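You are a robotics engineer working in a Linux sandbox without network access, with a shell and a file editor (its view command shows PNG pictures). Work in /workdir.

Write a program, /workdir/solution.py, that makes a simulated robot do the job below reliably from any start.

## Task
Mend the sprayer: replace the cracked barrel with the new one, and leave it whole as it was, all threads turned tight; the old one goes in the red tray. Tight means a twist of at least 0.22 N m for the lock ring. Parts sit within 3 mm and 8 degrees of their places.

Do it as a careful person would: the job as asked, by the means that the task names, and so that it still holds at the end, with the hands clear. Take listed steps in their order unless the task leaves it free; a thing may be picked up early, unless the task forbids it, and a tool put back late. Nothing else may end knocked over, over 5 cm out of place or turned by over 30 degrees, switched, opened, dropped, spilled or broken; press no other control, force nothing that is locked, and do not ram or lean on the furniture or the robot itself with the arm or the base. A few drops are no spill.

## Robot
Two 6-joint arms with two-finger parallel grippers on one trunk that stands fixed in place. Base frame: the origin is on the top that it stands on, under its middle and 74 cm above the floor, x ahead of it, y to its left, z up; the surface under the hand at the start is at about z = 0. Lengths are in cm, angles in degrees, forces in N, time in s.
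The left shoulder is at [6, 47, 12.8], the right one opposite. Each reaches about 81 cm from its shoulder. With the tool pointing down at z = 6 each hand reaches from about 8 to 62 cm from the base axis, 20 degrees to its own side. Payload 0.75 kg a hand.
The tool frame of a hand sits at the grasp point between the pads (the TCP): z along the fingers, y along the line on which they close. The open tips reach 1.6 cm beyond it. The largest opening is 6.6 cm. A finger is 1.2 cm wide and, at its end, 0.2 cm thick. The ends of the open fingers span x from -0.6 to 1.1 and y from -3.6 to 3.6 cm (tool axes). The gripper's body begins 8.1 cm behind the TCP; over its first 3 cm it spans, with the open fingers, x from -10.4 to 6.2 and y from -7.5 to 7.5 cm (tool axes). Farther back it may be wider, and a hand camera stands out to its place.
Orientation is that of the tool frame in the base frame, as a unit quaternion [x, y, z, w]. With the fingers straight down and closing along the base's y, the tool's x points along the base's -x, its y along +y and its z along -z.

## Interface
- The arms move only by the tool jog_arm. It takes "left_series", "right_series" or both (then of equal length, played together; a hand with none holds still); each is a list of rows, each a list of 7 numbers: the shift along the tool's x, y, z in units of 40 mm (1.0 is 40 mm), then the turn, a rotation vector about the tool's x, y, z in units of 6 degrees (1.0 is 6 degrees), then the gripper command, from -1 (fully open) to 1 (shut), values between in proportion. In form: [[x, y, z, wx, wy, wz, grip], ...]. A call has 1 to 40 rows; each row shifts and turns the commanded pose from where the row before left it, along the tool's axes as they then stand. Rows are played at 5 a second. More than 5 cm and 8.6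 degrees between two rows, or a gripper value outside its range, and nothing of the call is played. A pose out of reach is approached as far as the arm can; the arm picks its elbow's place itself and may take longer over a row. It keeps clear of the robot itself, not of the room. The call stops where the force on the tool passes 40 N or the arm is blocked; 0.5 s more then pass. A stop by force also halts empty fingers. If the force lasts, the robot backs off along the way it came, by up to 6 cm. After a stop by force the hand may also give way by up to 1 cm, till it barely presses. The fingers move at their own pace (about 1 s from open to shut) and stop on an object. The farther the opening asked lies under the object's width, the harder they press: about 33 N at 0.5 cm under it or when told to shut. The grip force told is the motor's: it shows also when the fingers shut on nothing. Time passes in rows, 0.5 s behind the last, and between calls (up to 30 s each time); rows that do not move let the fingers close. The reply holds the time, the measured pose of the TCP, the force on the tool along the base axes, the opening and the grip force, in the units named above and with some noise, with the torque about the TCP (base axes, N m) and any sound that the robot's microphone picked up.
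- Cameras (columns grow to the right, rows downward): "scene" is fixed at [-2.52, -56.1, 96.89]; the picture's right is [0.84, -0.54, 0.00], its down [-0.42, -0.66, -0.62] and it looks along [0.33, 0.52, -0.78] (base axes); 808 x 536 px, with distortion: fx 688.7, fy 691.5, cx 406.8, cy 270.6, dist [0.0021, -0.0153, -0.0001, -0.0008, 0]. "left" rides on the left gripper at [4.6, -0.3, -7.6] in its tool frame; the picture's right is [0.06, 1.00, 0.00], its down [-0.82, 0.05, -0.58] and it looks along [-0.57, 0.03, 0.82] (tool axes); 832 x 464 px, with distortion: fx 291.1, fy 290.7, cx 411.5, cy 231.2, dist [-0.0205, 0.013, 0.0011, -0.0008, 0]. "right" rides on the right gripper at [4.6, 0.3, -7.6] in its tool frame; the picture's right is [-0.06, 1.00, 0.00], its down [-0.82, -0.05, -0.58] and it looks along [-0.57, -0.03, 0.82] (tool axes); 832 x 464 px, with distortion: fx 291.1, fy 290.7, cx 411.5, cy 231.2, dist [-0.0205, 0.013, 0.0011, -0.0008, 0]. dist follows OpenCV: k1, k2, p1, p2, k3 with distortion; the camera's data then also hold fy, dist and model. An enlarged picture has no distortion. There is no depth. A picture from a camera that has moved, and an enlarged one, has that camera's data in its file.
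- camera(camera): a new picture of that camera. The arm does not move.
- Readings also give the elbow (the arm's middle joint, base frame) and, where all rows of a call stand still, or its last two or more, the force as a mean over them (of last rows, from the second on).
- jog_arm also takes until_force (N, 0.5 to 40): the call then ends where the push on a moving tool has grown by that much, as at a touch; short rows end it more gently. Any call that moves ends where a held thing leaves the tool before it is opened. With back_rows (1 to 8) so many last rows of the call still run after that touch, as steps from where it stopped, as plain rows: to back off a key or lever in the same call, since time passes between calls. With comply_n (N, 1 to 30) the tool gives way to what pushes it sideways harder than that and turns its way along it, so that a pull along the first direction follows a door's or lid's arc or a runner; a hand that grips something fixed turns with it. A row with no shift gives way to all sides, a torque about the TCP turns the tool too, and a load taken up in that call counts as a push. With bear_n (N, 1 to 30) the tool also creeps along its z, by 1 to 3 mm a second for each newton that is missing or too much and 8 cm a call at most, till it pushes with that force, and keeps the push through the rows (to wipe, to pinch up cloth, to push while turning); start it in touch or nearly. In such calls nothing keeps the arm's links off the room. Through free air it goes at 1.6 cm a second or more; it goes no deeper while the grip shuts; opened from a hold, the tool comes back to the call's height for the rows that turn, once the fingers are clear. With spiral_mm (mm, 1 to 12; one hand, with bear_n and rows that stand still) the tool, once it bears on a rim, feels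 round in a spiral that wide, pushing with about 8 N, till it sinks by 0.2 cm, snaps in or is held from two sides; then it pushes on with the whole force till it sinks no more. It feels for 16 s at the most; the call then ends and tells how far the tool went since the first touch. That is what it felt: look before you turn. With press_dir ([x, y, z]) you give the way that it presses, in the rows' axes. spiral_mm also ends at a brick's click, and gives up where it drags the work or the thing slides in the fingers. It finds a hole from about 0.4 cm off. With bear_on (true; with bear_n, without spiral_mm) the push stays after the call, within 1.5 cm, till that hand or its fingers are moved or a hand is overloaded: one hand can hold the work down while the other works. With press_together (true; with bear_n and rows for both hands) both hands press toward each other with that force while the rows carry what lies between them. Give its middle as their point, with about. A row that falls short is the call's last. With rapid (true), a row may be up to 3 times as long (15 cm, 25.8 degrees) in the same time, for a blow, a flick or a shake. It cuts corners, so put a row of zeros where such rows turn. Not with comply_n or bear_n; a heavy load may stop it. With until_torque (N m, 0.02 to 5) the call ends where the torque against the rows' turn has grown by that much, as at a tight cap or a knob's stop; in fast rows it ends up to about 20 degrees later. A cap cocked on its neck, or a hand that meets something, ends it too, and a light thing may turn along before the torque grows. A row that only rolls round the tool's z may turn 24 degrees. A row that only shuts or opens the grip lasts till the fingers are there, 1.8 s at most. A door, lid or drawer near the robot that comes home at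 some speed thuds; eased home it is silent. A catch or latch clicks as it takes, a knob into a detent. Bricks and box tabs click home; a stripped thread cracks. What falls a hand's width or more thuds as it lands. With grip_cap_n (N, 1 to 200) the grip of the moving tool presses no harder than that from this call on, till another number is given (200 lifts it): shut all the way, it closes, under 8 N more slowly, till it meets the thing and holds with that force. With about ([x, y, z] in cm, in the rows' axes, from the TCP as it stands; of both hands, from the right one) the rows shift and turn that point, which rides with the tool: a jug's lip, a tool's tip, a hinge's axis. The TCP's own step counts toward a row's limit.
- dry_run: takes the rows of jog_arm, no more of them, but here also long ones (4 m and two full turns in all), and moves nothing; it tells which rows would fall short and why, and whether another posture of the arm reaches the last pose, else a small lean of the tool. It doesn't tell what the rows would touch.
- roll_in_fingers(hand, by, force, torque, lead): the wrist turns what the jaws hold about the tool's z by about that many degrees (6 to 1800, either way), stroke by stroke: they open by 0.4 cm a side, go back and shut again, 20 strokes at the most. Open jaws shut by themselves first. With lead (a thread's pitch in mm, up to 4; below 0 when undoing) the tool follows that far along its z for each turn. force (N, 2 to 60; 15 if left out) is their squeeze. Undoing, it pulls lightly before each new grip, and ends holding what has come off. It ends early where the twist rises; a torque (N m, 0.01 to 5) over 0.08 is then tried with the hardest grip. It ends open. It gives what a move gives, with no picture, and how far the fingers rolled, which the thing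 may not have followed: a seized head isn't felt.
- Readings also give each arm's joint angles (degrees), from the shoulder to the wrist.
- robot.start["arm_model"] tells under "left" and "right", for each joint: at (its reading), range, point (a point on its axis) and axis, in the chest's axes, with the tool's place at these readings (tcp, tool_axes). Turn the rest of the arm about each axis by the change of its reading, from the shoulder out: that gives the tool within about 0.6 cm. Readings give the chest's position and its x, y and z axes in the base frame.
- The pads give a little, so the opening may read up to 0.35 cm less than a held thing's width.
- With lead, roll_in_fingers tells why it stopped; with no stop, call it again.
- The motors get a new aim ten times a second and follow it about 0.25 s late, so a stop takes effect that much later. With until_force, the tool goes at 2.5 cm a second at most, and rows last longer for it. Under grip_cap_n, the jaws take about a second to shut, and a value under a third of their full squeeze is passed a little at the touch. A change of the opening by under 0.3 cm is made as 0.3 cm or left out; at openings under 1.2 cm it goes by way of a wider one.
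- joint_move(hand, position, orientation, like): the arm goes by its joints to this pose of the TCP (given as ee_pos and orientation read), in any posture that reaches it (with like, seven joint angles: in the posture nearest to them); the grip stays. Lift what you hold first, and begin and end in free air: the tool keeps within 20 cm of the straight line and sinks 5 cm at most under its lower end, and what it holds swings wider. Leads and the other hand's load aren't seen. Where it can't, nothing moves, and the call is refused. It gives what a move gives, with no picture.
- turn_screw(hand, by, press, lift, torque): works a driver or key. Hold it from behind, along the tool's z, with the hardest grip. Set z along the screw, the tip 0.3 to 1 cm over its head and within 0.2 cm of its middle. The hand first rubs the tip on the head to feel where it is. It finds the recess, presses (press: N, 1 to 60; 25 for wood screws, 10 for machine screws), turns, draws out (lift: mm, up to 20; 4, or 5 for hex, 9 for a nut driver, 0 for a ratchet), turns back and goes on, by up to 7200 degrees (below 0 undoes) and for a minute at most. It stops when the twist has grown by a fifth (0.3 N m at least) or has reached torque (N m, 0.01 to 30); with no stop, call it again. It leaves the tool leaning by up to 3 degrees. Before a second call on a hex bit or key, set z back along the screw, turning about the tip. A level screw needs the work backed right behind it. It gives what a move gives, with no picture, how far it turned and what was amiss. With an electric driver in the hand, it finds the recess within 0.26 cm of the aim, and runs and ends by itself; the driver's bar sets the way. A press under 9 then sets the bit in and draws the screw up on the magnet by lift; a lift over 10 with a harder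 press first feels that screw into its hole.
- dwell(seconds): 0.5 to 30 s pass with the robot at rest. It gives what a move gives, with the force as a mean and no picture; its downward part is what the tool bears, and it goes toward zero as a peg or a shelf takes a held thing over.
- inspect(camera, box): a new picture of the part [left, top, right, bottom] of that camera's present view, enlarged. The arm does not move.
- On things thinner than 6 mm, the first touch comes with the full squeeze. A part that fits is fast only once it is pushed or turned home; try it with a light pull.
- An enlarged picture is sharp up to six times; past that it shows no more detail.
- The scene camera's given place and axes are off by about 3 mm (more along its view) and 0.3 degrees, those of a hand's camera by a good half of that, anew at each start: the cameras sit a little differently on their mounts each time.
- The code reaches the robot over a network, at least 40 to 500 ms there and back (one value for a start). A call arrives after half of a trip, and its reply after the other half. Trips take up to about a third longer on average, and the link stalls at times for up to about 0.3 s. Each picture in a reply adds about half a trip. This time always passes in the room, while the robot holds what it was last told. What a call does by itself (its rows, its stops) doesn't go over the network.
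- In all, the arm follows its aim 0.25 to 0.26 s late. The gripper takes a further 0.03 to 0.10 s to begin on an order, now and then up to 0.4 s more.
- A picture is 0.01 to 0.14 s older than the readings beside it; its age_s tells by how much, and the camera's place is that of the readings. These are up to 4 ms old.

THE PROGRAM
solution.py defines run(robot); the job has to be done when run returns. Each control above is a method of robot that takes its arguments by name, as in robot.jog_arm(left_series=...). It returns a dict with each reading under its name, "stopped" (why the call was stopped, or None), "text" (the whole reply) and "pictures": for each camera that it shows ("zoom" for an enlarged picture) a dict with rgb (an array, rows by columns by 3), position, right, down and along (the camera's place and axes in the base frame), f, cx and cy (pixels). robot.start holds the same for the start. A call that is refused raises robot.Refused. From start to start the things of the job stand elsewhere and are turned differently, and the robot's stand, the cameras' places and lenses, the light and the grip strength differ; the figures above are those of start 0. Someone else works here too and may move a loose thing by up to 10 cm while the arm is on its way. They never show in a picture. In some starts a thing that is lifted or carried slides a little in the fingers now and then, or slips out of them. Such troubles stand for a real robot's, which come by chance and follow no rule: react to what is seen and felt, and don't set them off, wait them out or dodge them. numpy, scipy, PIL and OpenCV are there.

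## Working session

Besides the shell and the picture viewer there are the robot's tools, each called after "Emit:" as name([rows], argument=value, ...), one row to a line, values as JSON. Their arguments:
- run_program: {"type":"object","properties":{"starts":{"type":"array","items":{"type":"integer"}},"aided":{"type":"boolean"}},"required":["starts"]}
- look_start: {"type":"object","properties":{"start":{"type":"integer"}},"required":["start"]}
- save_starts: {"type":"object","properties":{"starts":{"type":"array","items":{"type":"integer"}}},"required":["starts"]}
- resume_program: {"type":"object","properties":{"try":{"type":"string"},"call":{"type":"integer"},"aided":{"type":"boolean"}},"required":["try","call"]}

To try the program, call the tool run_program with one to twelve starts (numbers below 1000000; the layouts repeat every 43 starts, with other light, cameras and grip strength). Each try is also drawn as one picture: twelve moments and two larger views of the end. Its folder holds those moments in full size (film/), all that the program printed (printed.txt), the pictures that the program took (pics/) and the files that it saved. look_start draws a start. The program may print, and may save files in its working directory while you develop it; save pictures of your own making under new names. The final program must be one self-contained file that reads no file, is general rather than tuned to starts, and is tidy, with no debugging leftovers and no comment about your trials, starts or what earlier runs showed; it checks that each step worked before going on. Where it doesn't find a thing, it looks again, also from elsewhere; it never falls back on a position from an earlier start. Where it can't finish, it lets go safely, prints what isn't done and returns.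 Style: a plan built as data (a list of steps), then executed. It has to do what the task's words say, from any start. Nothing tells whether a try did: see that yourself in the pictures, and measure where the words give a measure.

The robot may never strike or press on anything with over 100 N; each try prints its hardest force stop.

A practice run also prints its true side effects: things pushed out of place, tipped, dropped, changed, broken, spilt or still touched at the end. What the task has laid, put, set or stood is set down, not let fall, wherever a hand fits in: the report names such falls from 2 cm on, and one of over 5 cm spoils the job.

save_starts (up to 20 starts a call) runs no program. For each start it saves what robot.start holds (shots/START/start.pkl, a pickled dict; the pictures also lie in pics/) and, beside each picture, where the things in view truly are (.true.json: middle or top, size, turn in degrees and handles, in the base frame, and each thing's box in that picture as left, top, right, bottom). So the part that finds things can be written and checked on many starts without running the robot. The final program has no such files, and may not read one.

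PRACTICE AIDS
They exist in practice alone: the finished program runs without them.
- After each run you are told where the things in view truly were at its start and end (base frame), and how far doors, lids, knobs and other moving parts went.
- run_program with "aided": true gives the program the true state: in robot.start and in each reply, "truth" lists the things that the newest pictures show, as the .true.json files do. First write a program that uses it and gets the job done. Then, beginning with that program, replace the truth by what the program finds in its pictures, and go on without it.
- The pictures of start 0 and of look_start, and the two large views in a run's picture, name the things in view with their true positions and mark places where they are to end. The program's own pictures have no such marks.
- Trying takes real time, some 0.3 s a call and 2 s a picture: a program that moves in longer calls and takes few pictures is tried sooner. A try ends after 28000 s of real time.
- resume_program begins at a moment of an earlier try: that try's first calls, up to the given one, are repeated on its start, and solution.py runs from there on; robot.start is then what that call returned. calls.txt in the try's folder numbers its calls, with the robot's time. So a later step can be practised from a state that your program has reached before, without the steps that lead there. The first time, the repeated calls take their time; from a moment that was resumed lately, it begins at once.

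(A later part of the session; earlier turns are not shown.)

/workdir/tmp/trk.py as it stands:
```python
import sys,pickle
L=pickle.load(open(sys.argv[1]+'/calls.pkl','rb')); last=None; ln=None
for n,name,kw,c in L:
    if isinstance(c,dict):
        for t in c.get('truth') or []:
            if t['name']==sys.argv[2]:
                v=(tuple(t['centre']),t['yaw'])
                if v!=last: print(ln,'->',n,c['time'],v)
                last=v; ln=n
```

Emit:
run_program(starts=[322,365,327,305,321,331,303,319,312,326,316,328], aided=true)

```text
start 322: the program ran to its end; ended at 680 s after 342 calls; force stops 0; side effects: none; picture: runs/054_start322/film.png
truly, at the start (base frame, cm): hand sprayer middle [22.5, -16.4, 7.9], turned -88.0 degrees; barrel middle [37.8, -8.3, 5.3], turned 67.0 degrees; dosing cup middle [22.5, -16.3, 18.5], turned -88.0 degrees; lock ring middle [22.5, -16.3, 15.9], turned -88.0 degrees; scrap top [24.4, 7.7, 0.4], turned -88.0 degrees; trap funnel middle [27.9, -45.0, 2.2], turned -90.0 degrees; trap roof middle [43.4, -45.0, 0.9], turned -90.0 degrees; trap bucket middle [34.4, -60.0, 4.3], turned -90.0 degrees
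truly, at the end (base frame, cm): hand sprayer middle [30.3, 26.0, 7.9], turned -91.0 degrees; dosing cup middle [30.3, 26.1, 18.5], turned -92.0 degrees; lock ring middle [30.3, 26.1, 15.9], turned -78.0 degrees; cracked barrel middle [19.6, 9.2, 5.7], turned 108.0 degrees; scrap top [23.0, 8.2, 0.4], turned -83.0 degrees; trap funnel middle [27.9, -45.0, 2.2], turned -90.0 degrees; trap bucket middle [34.4, -60.0, 4.3], turned -90.0 degrees; trap roof middle [43.4, -45.0, 0.9], turned -90.0 degrees; leaflet middle [61.5, -60.0, 13.3], turned -90.0 degrees; lure basket middle [28.9, -77.5, 2.2], turned -90.0 degrees
slide the sprayer there and steady it: the fingers didn't close on the sprayer's handle

start 365: the program ran to its end; ended at 647 s after 327 calls; force stops 0; side effects: none; picture: runs/054_start365/film.png
truly, at the start (base frame, cm): hand sprayer middle [22.5, -16.4, 7.9], turned -88.0 degrees; barrel middle [37.8, -8.3, 5.3], turned 67.0 degrees; dosing cup middle [22.5, -16.3, 18.5], turned -88.0 degrees; lock ring middle [22.5, -16.3, 15.9], turned -88.0 degrees; scrap top [24.4, 7.7, 0.4], turned -88.0 degrees; trap funnel middle [27.9, -45.0, 2.2], turned -90.0 degrees; trap roof middle [43.4, -45.0, 0.9], turned -90.0 degrees; trap bucket middle [34.4, -60.0, 4.3], turned -90.0 degrees; leaflet middle [62.5, 46.0, 69.3], turned -90.0 degrees
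truly, at the end (base frame, cm): hand sprayer middle [23.5, -16.5, 7.9], turned -89.0 degrees; dosing cup middle [23.5, -16.3, 18.5], turned -88.0 degrees; lock ring middle [23.5, -16.4, 15.9], turned -67.0 degrees; cracked barrel middle [24.2, 7.5, 5.7], turned -72.0 degrees; scrap top [24.4, 7.7, 0.4], turned -88.0 degrees; trap funnel middle [27.9, -45.0, 2.2], turned -90.0 degrees; trap bucket middle [34.4, -60.0, 4.3], turned -90.0 degrees; trap roof middle [43.4, -45.0, 0.9], turned -90.0 degrees; leaflet middle [61.5, -60.0, 13.3], turned -90.0 degrees; lure basket middle [28.9, -77.5, 2.2], turned -90.0 degrees

start 327: the program ran to its end; ended at 595 s after 320 calls; force stops 0; side effects: none; picture: runs/054_start327/film.png
truly, at the start (base frame, cm): hand sprayer middle [19.9, -9.8, 7.9], turned -100.0 degrees; barrel middle [32.1, -36.8, 1.8], turned -14.0 degrees; dosing cup middle [19.9, -9.6, 18.5], turned -100.0 degrees; lock ring middle [19.9, -9.6, 15.9], turned -100.0 degrees; scrap top [26.3, 11.6, 0.4], turned -80.0 degrees; trap funnel middle [22.9, -45.0, 2.2], turned -90.0 degrees; trap bucket middle [29.4, -60.0, 4.3], turned -90.0 degrees; trap roof middle [38.4, -45.0, 0.9], turned -90.0 degrees; leaflet middle [56.5, -60.0, 13.3], turned -90.0 degrees; lure basket middle [23.9, -77.5, 2.2], turned -90.0 degrees
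truly, at the end (base frame, cm): hand sprayer middle [19.2, -9.1, 7.9], turned -99.0 degrees; dosing cup middle [19.2, -9.0, 18.5], turned -99.0 degrees; lock ring middle [19.2, -9.0, 15.9], turned -88.0 degrees; cracked barrel middle [26.3, 11.6, 5.7], turned -64.0 degrees; scrap top [26.3, 11.6, 0.4], turned -80.0 degrees; trap funnel middle [22.9, -45.0, 2.2], turned -90.0 degrees; trap bucket middle [29.4, -60.0, 4.3], turned -90.0 degrees; trap roof middle [38.4, -45.0, 0.9], turned -90.0 degrees; leaflet middle [56.5, -60.0, 13.3], turned -90.0 degrees; lure basket middle [23.9, -77.5, 2.2], turned -90.0 degrees

start 305: the program ran to its end; ended at 615 s after 327 calls; force stops 0; side effects: none; picture: runs/054_start305/film.png
truly, at the start (base frame, cm): hand sprayer middle [23.2, -13.6, 7.9], turned -69.0 degrees; barrel middle [37.1, -16.9, 5.3], turned -42.0 degrees; dosing cup middle [23.1, -13.5, 18.5], turned -69.0 degrees; lock ring middle [23.1, -13.5, 15.9], turned -69.0 degrees; scrap top [31.7, 7.3, 0.4], turned -112.0 degrees; trap funnel middle [27.9, -50.0, 2.2], turned -90.0 degrees; trap roof middle [43.4, -50.0, 0.9], turned -90.0 degrees; leaflet middle [59.3, -11.5, 13.3], turned -90.0 degrees; trap bucket middle [34.4, -65.0, 4.3], turned -90.0 degrees
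truly, at the end (base frame, cm): hand sprayer middle [23.5, -13.0, 7.9], turned -71.0 degrees; dosing cup middle [23.4, -12.9, 18.5], turned -71.0 degrees; lock ring middle [23.4, -12.9, 15.9], turned -57.0 degrees; cracked barrel middle [31.8, 7.3, 5.7], turned -37.0 degrees; scrap top [31.7, 7.3, 0.4], turned -112.0 degrees; trap funnel middle [27.9, -50.0, 2.2], turned -90.0 degrees; trap bucket middle [34.4, -65.0, 4.3], turned -90.0 degrees; trap roof middle [43.4, -50.0, 0.9], turned -90.0 degrees; leaflet middle [61.5, -65.0, 13.3], turned -90.0 degrees

start 321: the program ran to its end; ended at 825 s after 389 calls; force stops 0; side effects: none; picture: runs/054_start321/film.png
truly, at the start (base frame, cm): hand sprayer middle [24.1, -11.8, 7.9], turned -132.0 degrees; barrel middle [30.4, -36.5, 1.7], turned 4.0 degrees; dosing cup middle [24.2, -11.7, 18.5], turned -132.0 degrees; lock ring middle [24.2, -11.7, 15.9], turned -132.0 degrees; scrap top [30.2, 13.8, 0.4], turned -118.0 degrees; trap funnel middle [22.8, -45.1, 2.2], turned -91.0 degrees; trap bucket middle [29.4, -60.0, 4.3], turned -90.0 degrees; trap roof middle [38.4, -45.0, 0.9], turned -90.0 degrees; leaflet middle [56.5, -60.0, 13.3], turned -90.0 degrees; lure basket middle [23.9, -77.5, 2.2], turned -90.0 degrees
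truly, at the end (base frame, cm): hand sprayer middle [24.0, -11.6, 7.9], turned -132.0 degrees; dosing cup middle [24.2, -11.5, 18.5], turned 169.0 degrees; lock ring middle [24.1, -11.5, 15.9], turned -101.0 degrees; cracked barrel middle [31.2, 15.3, 5.7], turned 168.0 degrees; scrap top [30.3, 13.8, 0.4], turned -118.0 degrees; trap funnel middle [22.8, -45.1, 2.2], turned -91.0 degrees; trap bucket middle [29.4, -60.0, 4.3], turned -90.0 degrees; trap roof middle [38.4, -45.0, 0.9], turned -90.0 degrees; leaflet middle [56.5, -60.0, 13.3], turned -90.0 degrees; lure basket middle [23.9, -77.5, 2.2], turned -90.0 degrees
turn the lock ring tight: the left arm was stopped: stopped in row 7 (left hand): the held thing left the tool; the commanded pose is now the measured one

start 331: the program ran to its end; ended at 608 s after 315 calls; force stops 0; side effects: none; picture: runs/054_start331/film.png
truly, at the start (base frame, cm): hand sprayer middle [21.2, -6.0, 7.9], turned -92.0 degrees; barrel middle [8.9, -13.9, 5.3], turned 25.0 degrees; dosing cup middle [21.2, -5.9, 18.5], turned -92.0 degrees; lock ring middle [21.2, -5.9, 15.9], turned -92.0 degrees; scrap top [18.8, 14.0, 0.4], turned -88.0 degrees; trap bucket middle [24.4, -50.0, 4.3], turned -90.0 degrees; leaflet middle [51.5, -50.0, 13.3], turned -90.0 degrees; trap roof middle [33.4, -35.0, 0.9], turned -90.0 degrees; trap funnel middle [17.9, -35.0, 2.2], turned -90.0 degrees
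truly, at the end (base frame, cm): hand sprayer middle [22.3, -6.2, 7.9], turned -93.0 degrees; dosing cup middle [22.3, -6.0, 18.5], turned -93.0 degrees; lock ring middle [22.3, -6.1, 15.9], turned -72.0 degrees; cracked barrel middle [17.1, 13.9, 5.7], turned -12.0 degrees; scrap top [18.8, 14.0, 0.4], turned -88.0 degrees; trap bucket middle [24.4, -50.0, 4.3], turned -90.0 degrees; leaflet middle [51.5, -50.0, 13.3], turned -90.0 degrees; trap funnel middle [17.9, -35.0, 2.2], turned -90.0 degrees; trap roof middle [33.4, -35.0, 0.9], turned -90.0 degrees; lure basket middle [18.9, -67.5, 2.2], turned -90.0 degrees

start 303: the program ran to its end; ended at 663 s after 360 calls; force stops 0; side effects: none; picture: runs/054_start303/film.png
truly, at the start (base frame, cm): hand sprayer middle [43.6, -7.6, 7.9], turned -82.0 degrees; barrel middle [30.2, -14.0, 5.8], turned -79.0 degrees; dosing cup middle [43.5, -7.5, 18.5], turned -82.0 degrees; lock ring middle [43.5, -7.5, 15.9], turned -82.0 degrees; scrap top [23.0, 8.6, 0.4], turned 1.0 degrees; red tray middle [23.0, 8.6, 1.2], turned 1.0 degrees; trap funnel middle [27.9, -35.0, 2.2], turned -90.0 degrees; leaflet middle [61.3, 2.0, 13.3], turned -90.0 degrees; trap roof middle [43.4, -35.0, 0.9], turned -90.0 degrees
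truly, at the end (base frame, cm): hand sprayer middle [43.9, -7.5, 7.9], turned -82.0 degrees; dosing cup middle [43.9, -7.4, 18.5], turned -112.0 degrees; lock ring middle [43.9, -7.4, 15.9], turned -55.0 degrees; cracked barrel middle [21.6, 11.8, 5.7], turned -134.0 degrees; scrap top [23.0, 8.6, 0.4], turned 1.0 degrees; trap bucket middle [34.4, -50.0, 4.3], turned -90.0 degrees; trap funnel middle [27.9, -35.0, 2.2], turned -90.0 degrees; lure basket middle [28.9, -67.5, 2.2], turned -90.0 degrees; trap roof middle [43.4, -35.0, 0.9], turned -90.0 degrees; leaflet middle [61.5, -50.0, 13.3], turned -90.0 degrees

start 319: the program ran to its end; ended at 562 s after 322 calls; force stops 0; side effects: none; picture: runs/054_start319/film.png
truly, at the start (base frame, cm): hand sprayer middle [30.2, -5.1, 7.9], turned -98.0 degrees; barrel middle [35.1, -21.7, 5.3], turned -139.0 degrees; dosing cup middle [30.2, -4.9, 18.5], turned -98.0 degrees; lock ring middle [30.2, -4.9, 15.9], turned -98.0 degrees; scrap top [20.3, 15.9, 0.4], turned -81.0 degrees; red tray middle [20.3, 15.9, 1.2], turned -81.0 degrees; trap funnel middle [22.9, -35.0, 2.2], turned -90.0 degrees; leaflet middle [53.2, 2.2, 13.3], turned -85.0 degrees; trap roof middle [38.4, -35.0, 0.9], turned -90.0 degrees; trap bucket middle [29.4, -50.0, 4.3], turned -90.0 degrees
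truly, at the end (base frame, cm): hand sprayer middle [28.8, -5.5, 7.9], turned -95.0 degrees; dosing cup middle [28.9, -5.4, 18.5], turned -96.0 degrees; lock ring middle [28.9, -5.4, 15.9], turned -80.0 degrees; cracked barrel middle [20.4, 15.6, 5.7], turned -126.0 degrees; scrap top [20.3, 15.9, 0.4], turned -81.0 degrees; trap bucket middle [29.4, -50.0, 4.3], turned -90.0 degrees; trap funnel middle [22.9, -35.0, 2.2], turned -90.0 degrees; trap roof middle [38.4, -35.0, 0.9], turned -90.0 degrees; leaflet middle [56.5, -50.0, 13.3], turned -90.0 degrees; lure basket middle [23.9, -67.5, 2.2], turned -90.0 degrees; red tray middle [20.3, 15.9, 1.2], turned -81.0 degrees

start 312: the program ran to its end; ended at 612 s after 335 calls; force stops 0; side effects: none; picture: runs/054_start312/film.png
truly, at the start (base frame, cm): hand sprayer middle [20.2, -18.5, 7.9], turned -77.0 degrees; barrel middle [26.1, -34.0, 5.3], turned 24.0 degrees; dosing cup middle [20.2, -18.3, 18.5], turned -77.0 degrees; lock ring middle [20.2, -18.3, 15.9], turned -77.0 degrees; scrap top [32.6, 5.6, 0.4], turned -84.0 degrees; trap funnel middle [22.9, -45.0, 2.2], turned -90.0 degrees; trap roof middle [38.4, -45.0, 0.9], turned -90.0 degrees; trap bucket middle [29.4, -60.0, 4.3], turned -90.0 degrees
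truly, at the end (base frame, cm): hand sprayer middle [20.9, -18.6, 7.9], turned -78.0 degrees; dosing cup middle [20.8, -18.5, 18.5], turned -152.0 degrees; lock ring middle [20.8, -18.5, 15.9], turned -45.0 degrees; cracked barrel middle [32.6, 5.5, 5.7], turned -68.0 degrees; scrap top [32.6, 5.6, 0.4], turned -84.0 degrees; trap funnel middle [22.9, -45.0, 2.2], turned -90.0 degrees; trap bucket middle [29.4, -60.0, 4.3], turned -90.0 degrees; trap roof middle [38.4, -45.0, 0.9], turned -90.0 degrees; leaflet middle [56.5, -60.0, 13.3], turned -90.0 degrees; lure basket middle [23.9, -77.5, 2.2], turned -90.0 degrees
put on the dosing cup: the dosing cup isn't where it was

start 326: the program ran to its end; ended at 693 s after 337 calls; force stops 0; side effects: none; picture: runs/054_start326/film.png
truly, at the start (base frame, cm): hand sprayer middle [20.1, -5.0, 7.9], turned -100.0 degrees; barrel middle [13.7, -22.7, 5.3], turned -64.0 degrees; dosing cup middle [20.1, -4.9, 18.5], turned -100.0 degrees; lock ring middle [20.1, -4.9, 15.9], turned -100.0 degrees; scrap top [16.1, 16.9, 0.4], turned -78.0 degrees; trap bucket middle [24.4, -50.0, 4.3], turned -90.0 degrees; leaflet middle [51.5, -50.0, 13.3], turned -90.0 degrees; trap roof middle [33.4, -35.0, 0.9], turned -90.0 degrees; trap funnel middle [17.9, -35.0, 2.2], turned -90.0 degrees
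truly, at the end (base frame, cm): hand sprayer middle [19.7, -4.7, 7.9], turned -99.0 degrees; dosing cup middle [19.7, -4.6, 18.5], turned -100.0 degrees; lock ring middle [19.7, -4.6, 15.9], turned -78.0 degrees; cracked barrel middle [16.1, 16.9, 5.7], turned -91.0 degrees; scrap top [16.1, 16.9, 0.4], turned -78.0 degrees; trap bucket middle [24.4, -50.0, 4.3], turned -90.0 degrees; leaflet middle [51.5, -50.0, 13.3], turned -90.0 degrees; trap funnel middle [17.9, -35.0, 2.2], turned -90.0 degrees; trap roof middle [33.4, -35.0, 0.9], turned -90.0 degrees; lure basket middle [18.9, -67.5, 2.2], turned -90.0 degrees
put on the lock ring: the lock ring isn't where it was

start 316: the program ran to its end; ended at 644 s after 356 calls; force stops 0; side effects: none; picture: runs/054_start316/film.png
truly, at the start (base frame, cm): hand sprayer middle [17.6, -1.2, 7.9], turned -19.0 degrees; barrel middle [8.0, -15.1, 5.3], turned 177.0 degrees; dosing cup middle [17.5, -1.2, 18.5], turned -19.0 degrees; lock ring middle [17.5, -1.2, 15.9], turned -19.0 degrees; scrap top [24.8, 22.2, 0.4], turned -73.0 degrees; trap bucket middle [24.4, -50.0, 4.3], turned -90.0 degrees; leaflet middle [48.1, 10.9, 13.3], turned -93.0 degrees; leaflet middle [51.5, -50.0, 13.3], turned -90.0 degrees; red tray middle [24.8, 22.2, 1.2], turned -73.0 degrees; trap roof middle [33.4, -35.0, 0.9], turned -90.0 degrees; trap funnel middle [17.9, -35.0, 2.2], turned -90.0 degrees
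truly, at the end (base frame, cm): hand sprayer middle [17.6, -1.4, 7.9], turned -17.0 degrees; dosing cup middle [17.5, -1.3, 18.5], turned -17.0 degrees; lock ring middle [17.5, -1.3, 15.9], turned 9.0 degrees; cracked barrel middle [25.1, 22.0, 5.7], turned -28.0 degrees; scrap top [24.8, 22.2, 0.4], turned -73.0 degrees; trap bucket middle [24.4, -50.0, 4.3], turned -90.0 degrees; leaflet middle [51.5, -50.0, 13.3], turned -90.0 degrees; trap funnel middle [17.9, -35.0, 2.2], turned -90.0 degrees; trap roof middle [33.4, -35.0, 0.9], turned -90.0 degrees; lure basket middle [18.9, -67.5, 2.2], turned -90.0 degrees; red tray middle [24.8, 22.2, 1.2], turned -73.0 degrees

start 328: the program ran to its end; ended at 588 s after 332 calls; force stops 0; side effects: none; picture: runs/054_start328/film.png
truly, at the start (base frame, cm): hand sprayer middle [31.5, 7.5, 7.9], turned -20.0 degrees; barrel middle [19.6, -13.3, 5.3], turned 145.0 degrees; dosing cup middle [31.4, 7.6, 18.5], turned -20.0 degrees; lock ring middle [31.4, 7.6, 15.9], turned -20.0 degrees; scrap top [32.6, 28.1, 0.4], turned -112.0 degrees; trap bucket middle [34.4, -40.0, 4.3], turned -90.0 degrees; lure basket middle [28.9, -57.5, 2.2], turned -90.0 degrees; red tray middle [32.6, 28.1, 1.2], turned -112.0 degrees; trap funnel middle [27.9, -25.0, 2.2], turned -90.0 degrees; leaflet middle [60.1, 22.7, 13.3], turned -86.0 degrees; leaflet middle [61.5, -40.0, 13.3], turned -90.0 degrees; trap roof middle [43.4, -25.0, 0.9], turned -90.0 degrees
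truly, at the end (base frame, cm): hand sprayer middle [31.8, 7.1, 7.9], turned -21.0 degrees; dosing cup middle [31.8, 7.1, 18.5], turned -24.0 degrees; lock ring middle [31.7, 7.1, 15.9], turned 6.0 degrees; cracked barrel middle [32.2, 28.3, 5.7], turned 23.0 degrees; scrap top [32.6, 28.1, 0.4], turned -112.0 degrees; trap bucket middle [34.4, -40.0, 4.3], turned -90.0 degrees; lure basket middle [28.9, -57.5, 2.2], turned -90.0 degrees; trap funnel middle [27.9, -25.0, 2.2], turned -90.0 degrees; red tray middle [32.6, 28.1, 1.2], turned -112.0 degrees; leaflet middle [61.5, -40.0, 13.3], turned -90.0 degrees; trap roof middle [43.4, -25.0, 0.9], turned -90.0 degrees
```

```bash
cd /workdir; awk '/STEP 3 /{p=1} /STEP 4 /{p=0} p' runs/054_start322/trace.txt | cut -c1-170; awk '/STEP 13 /{p=1} p' runs/054_start322/trace.txt | cut -c1-170; python3 tmp/trk.py runs/054_start322 'red tray'; python3 tmp/trk.py runs/054_start322 'hand sprayer' | head -12
```

```text
 31   64.5  === STEP 3 slide the sprayer there and steady it real 84 s
 31   64.5  hold_sprayer
 32   64.5   work place <[34. 23.  0.] y-88 t0.0> back 44.0 44.0
 32   64.5   take_handle aside 15 pitch 15 r -0.2
 33   73.4    travel R <[ 24.78 -31.75  11.13] y-73 t105.0> off [0.12 0.02 0.7 ] 2.3 q [  -8.    6.  142.   62.   91. -153.]
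 34   73.4    locate sprayer m0.81 q0.81 s0.79 [ 23.33 -16.79   8.03] y-89.4 t1.2 TRUE [22.5, -16.4, 7.9] y-88 t0
 34   73.4    errors R [ 0.29  0.14 -0.17 -2.74 -0.28  0.99]
 36   77.7    settle R 1 calls off [-0.12 -0.09 -0.09] 0.4
 37   79.5    shut R [200] None [ 23.24 -25.66   9.27] w1.52 F[-0.9 -1.3  3.6] tw-0.02 q6 -155.0
 37   79.5   slide <[34. 23.  0.] y-88 t0.0>
 47  101.2   travel L <[24.58 30.91 27.  ] y139 t180.0> off [ 0.03 -0.12 -0.11] 0.4 q [-41. -21. 103.   0.  98.  -0.]
 47  101.2   stand_afresh
 48  102.7    open R [5.00] None [32.65 14.62  7.71] w4.96 F[-3.  -4.4  2. ] tw-0.06 q6 -108.2
 49  102.7    locate sprayer m0.92 q0.95 s1.00 [30.84 25.87  7.86] y-82.8 t0.6 TRUE [30.7, 26.0, 7.9] y-83 t0
 49  102.7    errors L [ 0.15 -0.19 -0.36 -2.57 -0.48 -2.65]
 50  105.2    shut R [200] None [32.86 14.47  7.5 ] w0.00 F[-4.9 -5.8  2.5] tw0.01 q6 -108.0
 50  105.2    TROUBLE the fingers didn't close on the sprayer's handle
 50  105.2  PRINT slide the sprayer there and steady it: the fingers didn't close on the sprayer's handle
 50  105.2  recover
 51  106.2   open L [] None [24.52 30.66 26.85] w6.59 F[ 4.6 -2.5  2.9] tw-0.02 q6 -0.5
 52  108.0   open R [] None [32.88 14.48  7.47] w6.59 F[-5.5 -7.4  3.2] tw0.02 q6 -108.0
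 53  110.2   find sprayer
 54  115.4    travel R <[ 29. -47.  33.] y180 t180.0> off [-0.27 -0.83 -0.21] 2.7 q [ -4. -22.  93.   3. 109.  -4.]
 55  116.8    travel L <[21.69 33.59 27.  ] y139 t180.0> off [ 0.11 -0.26  0.11] 0.4 q [-41. -28. 108.   0.  99.  -0.]
 56  116.8    locate sprayer m0.93 q0.93 s1.00 [30.66 25.78  7.9 ] y-86.5 t0.3 TRUE [30.5, 26.0, 7.9] y-87 t0
 56  116.8    errors L [ 0.16 -0.19 -0.35 -2.67 -0.57 -2.67]
 56  116.8   let_go_of_sprayer
 56  116.8  === STEP 3 slide the sprayer there and steady it real 183 s
 56  116.8  hold_sprayer
 57  120.2   travel L <[29. 47. 33.] y180 t180.0> off [-0.25  0.43 -0.37] 0.4 q [  1. -22.  93.  -0. 109.   1.]
 58  120.2   work place <[30.66 25.8   0.  ] y-87 t0.0> back 44.0 44.0
 58  120.2   take_handle aside 0 pitch 15 r 2.0
 59  126.3    travel R <[31.62 10.03 11.17] y-87 t105.0> off [ 0.18 -0.47 -0.77] 1.2 q [  54.   35.   92.  110.   40. -128.]
 60  126.3    locate sprayer m0.79 q0.80 s0.90 [31.82 25.28  8.15] y-88.0 t0.5 TRUE [30.5, 26.0, 7.9] y-87 t0
 60  126.3    errors R [ 0.26  0.32 -0.24 -2.73 -0.27  0.78]
 61  126.3    locate sprayer m0.81 q0.81 s0.90 [31.85 25.3   8.01] y-88.0 t0.5 TRUE [30.5, 26.0, 7.9] y-87 t0
 61  126.3    errors R [ 0.25  0.42 -0.31 -2.7  -0.22  0.69]
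 63  132.5    settle R 1 calls off [-0.13 -0.05 -0.03] 0.1
 64  134.3    shut R [200] None [32.08 16.5   9.42] w1.55 F[-4.5 -8.1  3.9] tw0.02 q6 -121.6
 64  134.3   slide <[30.66 25.8   0.  ] y-87 t0.0>
 66  138.4   travel L <[22.31 33.24 27.  ] y140 t180.0> off [-0.02  0.09  0.1 ] 0.7 q [-40. -27. 108.   0. 100.  -0.]
 66  138.4   stand_afresh
 67  139.8    open R [5.00] None [31.06 16.79  9.51] w4.96 F[-3.6 -5.9  2.4] tw-0.05 q6 -120.4
 68  139.8    locate sprayer m0.91 q0.92 s0.99 [30.25 25.71  7.94] y-85.9 t0.2 TRUE [30.1, 26.0, 7.9] y-86 t0
 68  139.8    errors L [ 0.16 -0.19 -0.32 -2.72 -0.61 -2.68]
 69  142.3    shut R [200] None [31.09 16.81  9.55] w1.37 F[ 1.1 -1.8  3. ] tw0.10 q6 -120.9
 69  142.3  PRINT done: slide the sprayer there and steady it
328  652.1  === STEP 13 slide the sprayer back and see that it is whole real 1363 s
328  652.1  install dosing cup
328  652.1   look_for dosing cup
328  652.1  put_sprayer_back
329  655.2   travel L <[29. 47. 33.] y180 t180.0> off [ 0.29  0.02 -0.21] 1.3 q [  1. -21.  92.  -1. 109.   1.]
330  655.2   locate red tray m0.90 q0.93 s0.92 [23.89 10.88 -0.46] y97.6 t2.2 TRUE [23.0, 8.2, 1.2] y-83 t0
330  655.2   let_go_of_sprayer
331  657.3    open R [5.00] None [31.26 16.84  9.53] w5.03 F[-1.  -0.4  0. ] tw-0.07 q6 -121.0
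332  659.7   find sprayer [R]
333  664.4    travel R <[20.17 -4.75 27.  ] y-109 t180.0> off [ 0.15 -0.34 -0.29] 0.3 q [ 71.  19.  57.  -0. 104.  -0.]
334  664.4    locate sprayer m0.92 q0.92 s1.00 [30.68 25.78  8.25] y-91.1 t1.3 TRUE [30.3, 26.0, 7.9] y-91 t0
334  664.4    errors R [ 0.29  0.47 -0.3  -3.13  0.23  0.78]
334  664.4  find sprayer [R]
335  666.2   travel R <[20.52 -4.81 27.  ] y-109 t180.0> off [-0.29 -0.25  0.89] 1.2 q [ 71.  19.  55.   0. 106.  -0.]
336  666.2   locate sprayer m0.93 q0.93 s1.00 [30.9  25.42  7.91] y-91.3 t0.6 TRUE [30.3, 26.0, 7.9] y-91 t0
336  666.2   errors R [ 0.3   0.45 -0.29 -3.26  0.33  0.82]
336  666.2  spot dosing cup 16.5 q0.99 h16.51 t1; q0.99 h16.55 t1; q0.35 h17.92 t4; q0.30 h19.61 t3; q0.43 h20.37 t2; TRUE [30.3, 26.1, 18.5] y-92 t0
336  666.2  PRINT done: slide the sprayer back and see that it is whole
336  666.2  === STEP 14 see that the cracked barrel is still in the tray real 1384 s
336  666.2  keep_in_tray cracked barrel
336  666.2    find red tray
337  670.9     travel R <[ 29. -47.  33.] y180 t180.0> off [ 0.11 -0.24 -0.15] 1.4 q [ -2. -21.  92.   1. 110.  -1.]
338  673.9     travel L <[18.57 21.63 21.  ] y116 t180.0> off [-0.16  0.27  0.12] 1.1 q [-64. -15. 109.   1.  86.  -1.]
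339  673.9     locate red tray m0.93 q0.96 s0.87 [23.18  7.26  0.69] y98.4 t4.5 TRUE [23.0, 8.2, 1.2] y-83 t0
339  673.9    find cracked barrel
340  676.1     travel L <[15.75 19.68 21.  ] y110 t180.0> off [ 0.17  0.22 -0.34] 0.8 q [-70. -13. 108.   0.  86.   0.]
341  676.1     locate cracked barrel m0.87 q0.87 s0.80 [19.81  8.35  5.01] y153.0 t0.2 TRUE [19.6, 9.2, 5.7] y108 t0
341  676.1   in tray True [1.56 3.18 5.52]
341  676.1  PRINT done: see that the cracked barrel is still in the tray
341  676.1  === STEP 15 take the hands clear real 1392 s
342  680.0  travel L <[29. 47. 33.] y180 t180.0> off [ 0.22 -0.45 -0.71] 1.4 q [ -0. -21.  93.  -1. 109.  -0.]
342  680.0  PRINT done: take the hands clear
342  680.0  END real 1394 s cpu 36 s
None -> 3 12.2 ((24.4, 7.7, 1.2), -88.0)
41 -> 42 90.1 ((24.0, 8.1, 1.2), -86.0)
43 -> 44 94.1 ((23.8, 8.1, 1.2), -86.0)
44 -> 45 96.3 ((23.0, 8.2, 1.2), -83.0)
None -> 1 2.0 ((22.5, -16.4, 7.9), -88.0)
37 -> 38 82.0 ((27.5, -12.4, 7.9), -88.0)
38 -> 39 84.3 ((31.7, -8.5, 7.9), -86.0)
39 -> 40 86.1 ((33.5, -6.3, 7.9), -84.0)
40 -> 41 88.1 ((35.9, -1.8, 7.9), -81.0)
41 -> 42 90.1 ((37.0, 2.9, 7.9), -79.0)
42 -> 43 92.3 ((36.7, 8.4, 7.9), -78.0)
43 -> 44 94.1 ((36.4, 11.2, 7.9), -78.0)
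44 -> 45 96.3 ((34.2, 16.8, 8.1), -79.0)
45 -> 46 98.7 ((31.2, 22.9, 8.6), -78.0)
46 -> 47 101.2 ((31.2, 22.9, 8.7), -78.0)
47 -> 48 102.7 ((30.7, 26.0, 7.9), -83.0)Traceback (most recent call last):
  File "/workdir/tmp/trk.py", line 8, in <module>
    if v!=last: print(ln,'->',n,c['time'],v)
                                ~^^^^^^^^
KeyError: 'time'
```

```bash
cd /workdir; awk '/STEP 10 /{p=1} /STEP 11 /{p=0} p' runs/054_start321/trace.txt | grep -v 'settle\|look_for' | cut -c1-160 | head -120
```

```text
212  471.7  === STEP 10 turn the lock ring tight real 927 s
212  471.7  tighten
212  471.7   install lock ring
212  471.7   grip_in_sprayer lock ring 150
212  471.7    hold_sprayer
213  478.5    travel L <[22.35  4.75 21.8 ] y-99 t179.5> off [ 0.02 -0.2   0.21] 0.5 q [ -69.   19.   66.    1.   95. -150.]
214  478.5    locate sprayer m0.81 q0.81 s0.89 [22.57  4.48  7.86] y-129.8 t0.9 TRUE [22.1, 4.6, 7.9] y-130 t1
216  481.1    locate sprayer m0.87 q0.87 s0.89 [22.54  4.47  7.84] y-130.2 t0.9 TRUE [22.1, 4.6, 7.9] y-130 t0
219  487.4    shut L [200] None [22.46  4.74 16.8 ] w5.37 F[ 2.8 -9.3 -0.5] tw0.03 q6 -149.9
220  488.8       NOTE jog_arm ['stopped in row 2 (left hand): the torque grew by the amount asked; the commanded pose is now the measured one']
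220  488.8    roll L [70 10.00] True [22.48  4.75 16.8 ] w5.37 F[0.2 1.4 0.3] tw-0.35 q6 -146.7
221  489.9    roll L [1.00 1.00] False [22.46  4.75 16.8 ] w5.37 F[-2.3  4.8 -0.9] tw0.04 q6 -148.0
222  491.1    roll L [1.00 1.00] False [22.45  4.75 16.8 ] w5.37 F[-2.3  7.7  0.6] tw0.04 q6 -147.6
223  492.2    roll L [1.00 1.00] False [22.45  4.75 16.8 ] w5.37 F[0.4 0.2 0.1] tw0.06 q6 -146.7
224  493.4    roll L [1.00 1.00] False [22.48  4.75 16.8 ] w5.37 F[-1.3  1.6  0.3] tw0.24 q6 -146.4
225  494.6    roll L [1.00 1.00] False [22.5   4.75 16.79] w5.37 F[-2.1  4.8 -0.4] tw0.37 q6 -146.2
225  494.6   stroke True wound 4 []
226  495.9   open L [] None [22.51  4.75 16.79] w6.60 F[-2.3  5.8 -1.6] tw-0.01 q6 -144.1
227  498.2   unscrew
227  498.2    grip_in_sprayer lock ring -46.01
227  498.2     hold_sprayer
228  504.6     travel L <[22.49  4.64 21.8 ] y65 t179.1> off [ 0.05  0.01 -0.19] 0.3 q [-69.  19.  67.   1.  94.  46.]
229  504.6     locate sprayer m0.85 q0.85 s0.90 [22.46  4.63  7.86] y-131.1 t0.3 TRUE [22.1, 4.5, 7.9] y-130 t0
231  507.2     locate sprayer m0.83 q0.83 s0.91 [22.48  4.6   7.83] y-131.1 t0.3 TRUE [22.1, 4.5, 7.9] y-130 t0
234  513.6     shut L [200] None [22.47  4.63 16.95] w5.20 F[  5.  -14.7   3.2] tw0.03 q6 46.1
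235  514.9    roll L [-6 3.00] False [22.45  4.64 16.96] w5.20 F[  4.5 -10.6   0.5] tw-0.10 q6 41.0
236  516.3    roll L [-6 3.00] False [22.4   4.76 16.97] w5.20 F[ 2.3 -3.9  0.8] tw-0.57 q6 37.5
237  517.6    roll L [-6 3.00] False [22.2   4.83 17.02] w5.24 F[ 1.2 -3.3  2.1] tw-0.81 q6 33.0
238  519.0    roll L [-6 3.00] False [21.98  4.88 17.09] w5.24 F[0.7 0.1 0.4] tw-0.81 q6 27.4
239  520.5    roll L [-6 3.00] False [21.74  4.81 17.21] w5.24 F[-2.2  3.9  1.1] tw-0.98 q6 21.7
240  521.8    roll L [-6 3.00] False [21.41  4.68 17.3 ] w5.24 F[ 1.3 -4.9  7.7] tw-0.82 q6 15.4
241  523.2    roll L [-6 3.00] False [21.11  4.61 17.35] w5.24 F[-5.7  8.1  0.3] tw-0.87 q6 9.5
242  524.5    roll L [-6 3.00] False [20.71  4.56 17.37] w5.24 F[-6.2  9.2  1. ] tw-0.94 q6 3.9
243  525.9    roll L [-6 3.00] False [20.4   4.43 17.43] w5.24 F[-7.9  8.7  0.3] tw-1.01 q6 -1.6
244  527.2    roll L [-6 3.00] False [19.93  4.28 17.45] w5.24 F[-7.9  3.6  3.1] tw-1.08 q6 -7.6
245  528.5    open L [] None [21.17  4.5  17.42] w6.60 F[-3.4 -1.1 -0.1] tw-0.03 q6 -13.3
246  530.9    grip_in_sprayer lock ring -150
246  530.9     hold_sprayer
247  536.6     travel L <[22.51  4.68 21.8 ] y-39 t179.7> off [-0.1  -0.17  0.32] 0.4 q [-69.  19.  65.   0.  95. 150.]
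248  536.6      hunt sprayer q0.87 s0.94 <[19.34  6.02  0.22] y-102 t3.8> 2.5s
248  536.6     locate sprayer m0.85 q0.87 s0.94 [19.41  5.39  8.1 ] y-102.5 t3.8 TRUE [18.9, 5.4, 8.2] y-102 t3
248  536.6     stand_afresh
249  541.9      open R [5.00] None [16.21 -1.88  9.16] w5.03 F[-1.9 -1.9  0.5] tw-0.04 q6 -151.6
250  541.9      locate sprayer m0.94 q0.95 s0.92 [19.1   6.12  7.82] y-102.4 t0.6 TRUE [18.6, 6.1, 7.9] y-102 t0
250  541.9      errors L [-0.08 -0.12 -0.2  -1.28 -1.21 -0.56]
251  544.6      shut R [200] None [16.18 -1.86  9.17] w1.29 F[2.  1.4 0.1] tw0.00 q6 -151.6
252  544.6     locate sprayer m0.92 q0.92 s0.93 [18.97  6.07  7.89] y-102.6 t0.3 TRUE [18.6, 6.1, 7.9] y-102 t0
254  547.6     locate sprayer m0.92 q0.92 s0.87 [18.99  6.04  7.87] y-102.7 t0.3 TRUE [18.6, 6.1, 7.9] y-102 t0
257  553.7     shut L [200] None [18.86  6.07 17.14] w5.37 F[ 2.  -4.5  8.4] tw-0.00 q6 146.2
257  553.7    ring_comes_off
258  556.1       NOTE jog_arm ['stopped in row 7 (left hand): the held thing left the tool; the commanded pose is now the measured one']
258  556.1     TROUBLE the left arm was stopped: stopped in row 7 (left hand): the held thing left the tool; the commanded pose is now the measured one
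258  556.1  PRINT turn the lock ring tight: the left arm was stopped: stopped in row 7 (left hand): the held thing left the tool; the commanded pose is now the 
258  556.1  recover
259  558.1   open L [] None [18.86  6.44 17.14] w6.60 F[-1.4  5.7 -2. ] tw0.01 q6 75.4
260  561.5   find sprayer
261  564.8    travel L <[15.37 17.58 27.  ] y108 t180.0> off [ 0.1  -0.1  -0.16] 0.5 q [-72.  -9.  92.   0.  97.   0.]
262  564.8    locate sprayer m0.85 q0.88 s1.00 [15.85  5.62  7.91] y-79.0 t2.6 TRUE [15.8, 5.5, 8.0] y-78 t2
262  564.8   let_go_of_sprayer
263  567.9    open R [5.00] None [16.83 -2.12  9.02] w5.00 F[ 1.2 -0.2 -0.9] tw0.08 q6 -151.4
264  570.4  === STEP 10 turn the lock ring tight real 1143 s
264  570.4  tighten
264  570.4   install lock ring
264  570.4   grip_in_sprayer lock ring 150
264  570.4    hold_sprayer
265  573.8     travel L <[29. 47. 33.] y180 t180.0> off [-0.13  0.12 -0.46] 1.3 q [  1. -21.  93.  -1. 109.   1.]
266  573.8     work place <[16.  7.  0.] y-79 t0.0> back 39.0 39.0
266  573.8     take_handle aside 15 pitch 15 r 0.9
267  578.3      travel R <[20.59 -9.33 10.47] y-61 t102.5> off [-0.11 -0.13  0.36] 0.5 q [  41.   16.  131.   96.   71. -147.]
268  578.3      locate sprayer m0.77 q0.77 s0.78 [15.52  6.07  8.03] y-79.1 t0.2 TRUE [15.8, 5.9, 7.9] y-78 t0
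268  578.3      errors R [-0.14  0.11 -0.06 -0.11  1.85 -1.32]
271  585.5      shut R [200] None [17.28 -2.63  9.34] w1.50 F[-5.  -6.1  3.2] tw-0.11 q6 -144.1
271  585.5     slide <[16.  7.  0.] y-79 t0.0>
273  590.6     travel L <[13.13 18.54 27.  ] y104 t180.0> off [-0.25  0.32  0.2 ] 0.9 q [-77. -13.  96.   1.  97.  -1.]
273  590.6     stand_afresh
274  592.5      open R [5.00] None [17.82 -1.92  9.35] w5.00 F[-0.3 -0.2 -0.3] tw-0.05 q6 -143.4
275  592.5      locate sprayer m0.91 q0.92 s1.00 [16.27  6.83  7.82] y-76.9 t0.7 TRUE [16.2, 6.6, 7.9] y-77 t0
275  592.5      errors L [-0.09 -0.13 -0.22 -1.2  -1.41 -0.56]
276  595.4      shut R [200] None [17.82 -1.92  9.35] w1.50 F[0.8 0.3 0.2] tw-0.07 q6 -143.5
277  600.7    travel L <[16.35  6.8  21.8 ] y-106 t180.0> off [ 0.12 -0.04 -0.34] 1.1 q [ -75.   12.   77.   -0.   92. -149.]
278  600.7    locate sprayer m0.91 q0.91 s0.87 [16.54  6.41  7.83] y-77.0 t0.5 TRUE [16.2, 6.7, 7.9] y-77 t0
280  603.3    locate sprayer m0.92 q0.92 s0.87 [16.56  6.42  7.84] y-77.0 t0.5 TRUE [16.2, 6.7, 7.9] y-77 t0
283  609.6    shut L [200] None [16.48  6.71 17.07] w5.30 F[-0.8  3.8  0.6] tw-0.03 q6 -149.8
284  612.4    roll L [70 10.00] False [16.54  6.64 17.03] w5.30 F[ 0.8 -4.  10.2] tw0.11 q6 -80.5
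285  614.7    roll L [70 10.00] False [16.46  6.55 16.94] w5.30 F[ 0.7 -4.4  8.3] tw0.03 q6 -10.5
286  617.0    roll L [70 10.00] False [16.39  6.62 16.82] w5.27 F[-0.6  2.   2.2] tw0.10 q6 59.3
287  619.4    roll L [70 10.00] False [16.42  6.59 16.74] w5.27 F[ 0.9 -3.7  6.6] tw0.05 q6 129.4
287  619.4   stroke False wound 279 [0.11 0.03 0.1  0.05]
288  620.8   open L [] None [16.45  6.74 16.56] w6.56 F[ 0.7 -3.5  4.1] tw0.05 q6 129.8
290  626.8   roll L [-279.94] False [16.48  6.58 21.77] w6.56 F[ 1.4 -8.6  0.3] tw-0.00 q6 -149.5
290  626.8   grip_in_sprayer lock ring 150
290  626.8    hold_sprayer
291  628.0    travel L <[16.49  6.6  21.8 ] y-106 t179.5> off [0.07 0.15 0.1 ] 0.3 q [ -75.   11.   78.    0.   91. -150.]
292  628.0    locate sprayer m0.92 q0.92 s0.87 [16.61  6.41  7.85] y-77.6 t0.6 TRUE [16.2, 6.7, 7.9] y-77 t0
294  630.6    locate sprayer m0.91 q0.91 s0.87 [16.6   6.41  7.82] y-77.6 t0.5 TRUE [16.2, 6.7, 7.9] y-77 t0
297  636.8    shut L [200] None [16.48  6.63 16.6 ] w5.37 F[-0.8  4.2  0.2] tw-0.04 q6 -150.0
298  640.0    roll L [70 10.00] False [16.5   6.57 16.52] w5.37 F[ 0.9 -2.   6.5] tw0.06 q6 -80.6
299  642.3    roll L [70 10.00] False [16.44  6.51 16.47] w5.37 F[0.  0.6 5.5] tw0.01 q6 -10.5
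300  644.6    roll L [70 10.00] False [16.41  6.56 16.38] w5.37 F[ 1.3 -5.5 11.6] tw0.11 q6 59.6
301  648.6    roll L [45 3.00] False [16.42  6.58 16.33] w5.37 F[ 0.4 -2.   6.7] tw0.11 q6 104.6
302  651.3    roll L [25.36 3.00] False [16.44  6.58 16.3 ] w5.37 F[-0.7  0.3  4.8] tw0.06 q6 129.9
302  651.3   stroke False wound 559 [0.11 0.03 0.1  0.05 0.06 0.01 0.11 0.11 0.06]
303  652.7   open L [] None [16.46  6.59 16.29] w6.60 F[-0.1  2.1  2.2] tw0.03 q6 130.1
305  658.9   roll L [-280.54] False [16.46  6.55 21.5 ] w6.60 F[-0.9  2.4 -5.1] tw-0.04 q6 -149.7
305  658.9   grip_in_sprayer lock ring 150
305  658.9    hold_sprayer
306  660.1    travel L <[16.54  6.61 21.8 ] y-106 t179.5> off [-0.1  -0.02 -0.17] 0.2 q [ -76.   11.   78.    0.   90. -150.]
307  660.1    locate sprayer m0.92 q0.92 s0.87 [16.59  6.4   7.85] y-77.6 t0.6 TRUE [16.2, 6.6, 7.9] y-77 t0
309  662.6    locate sprayer m0.92 q0.92 s0.86 [16.6   6.42  7.85] y-77.6 t0.5 TRUE [16.2, 6.6, 7.9] y-77 t0
312  669.0    shut L [200] None [16.49  6.57 16.51] w5.30 F[0.  1.  3.4] tw0.06 q6 -149.6
313  673.4    roll L [45 3.00] False [16.48  6.56 16.46] w5.30 F[-2.   5.   0.1] tw0.05 q6 -105.3
314  677.3    roll L [45 3.00] False [16.45  6.52 16.44] w5.30 F[-2.5  7.8 -0.6] tw0.07 q6 -60.4
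315  680.4       NOTE jog_arm ['stopped in row 11 (left hand): the torque grew by the amount asked; the commanded pose is now the measured one']
315  680.4    roll L [45 3.00] True [16.71  6.61 16.44] w5.30 F[ 0.3 -0.5 -1. ] tw-0.14 q6 -33.8
316  681.5    roll L [1.00 1.00] False [16.71  6.61 16.43] w5.30 F[ 1.  -3.9  1.4] tw0.08 q6 -33.8
317  682.6    roll L [1.00 1.00] False [16.74  6.62 16.43] w5.30 F[ 0.4 -3.1  1.9] tw0.18 q6 -33.5
318  683.8    roll L [1.00 1.00] False [16.82  6.63 16.43] w5.30 F[ 0.3 -1.7 -0.9] tw0.16 q6 -32.7
319  685.0    roll L [1.00 1.00] False [16.88  6.64 16.43] w5.30 F[ 1.  -2.1  0.5] tw0.28 q6 -32.1
320  686.1    roll L [1.00 1.00] False [16.97  6.66 16.42] w5.30 F[ 0.8 -3.7  1.7] tw0.25 q6 -31.0
321  687.2    roll L [1.00 1.00] False [16.97  6.66 16.43] w5.30 F[ 1.  -0.9  1.2] tw0.41 q6 -30.9
```

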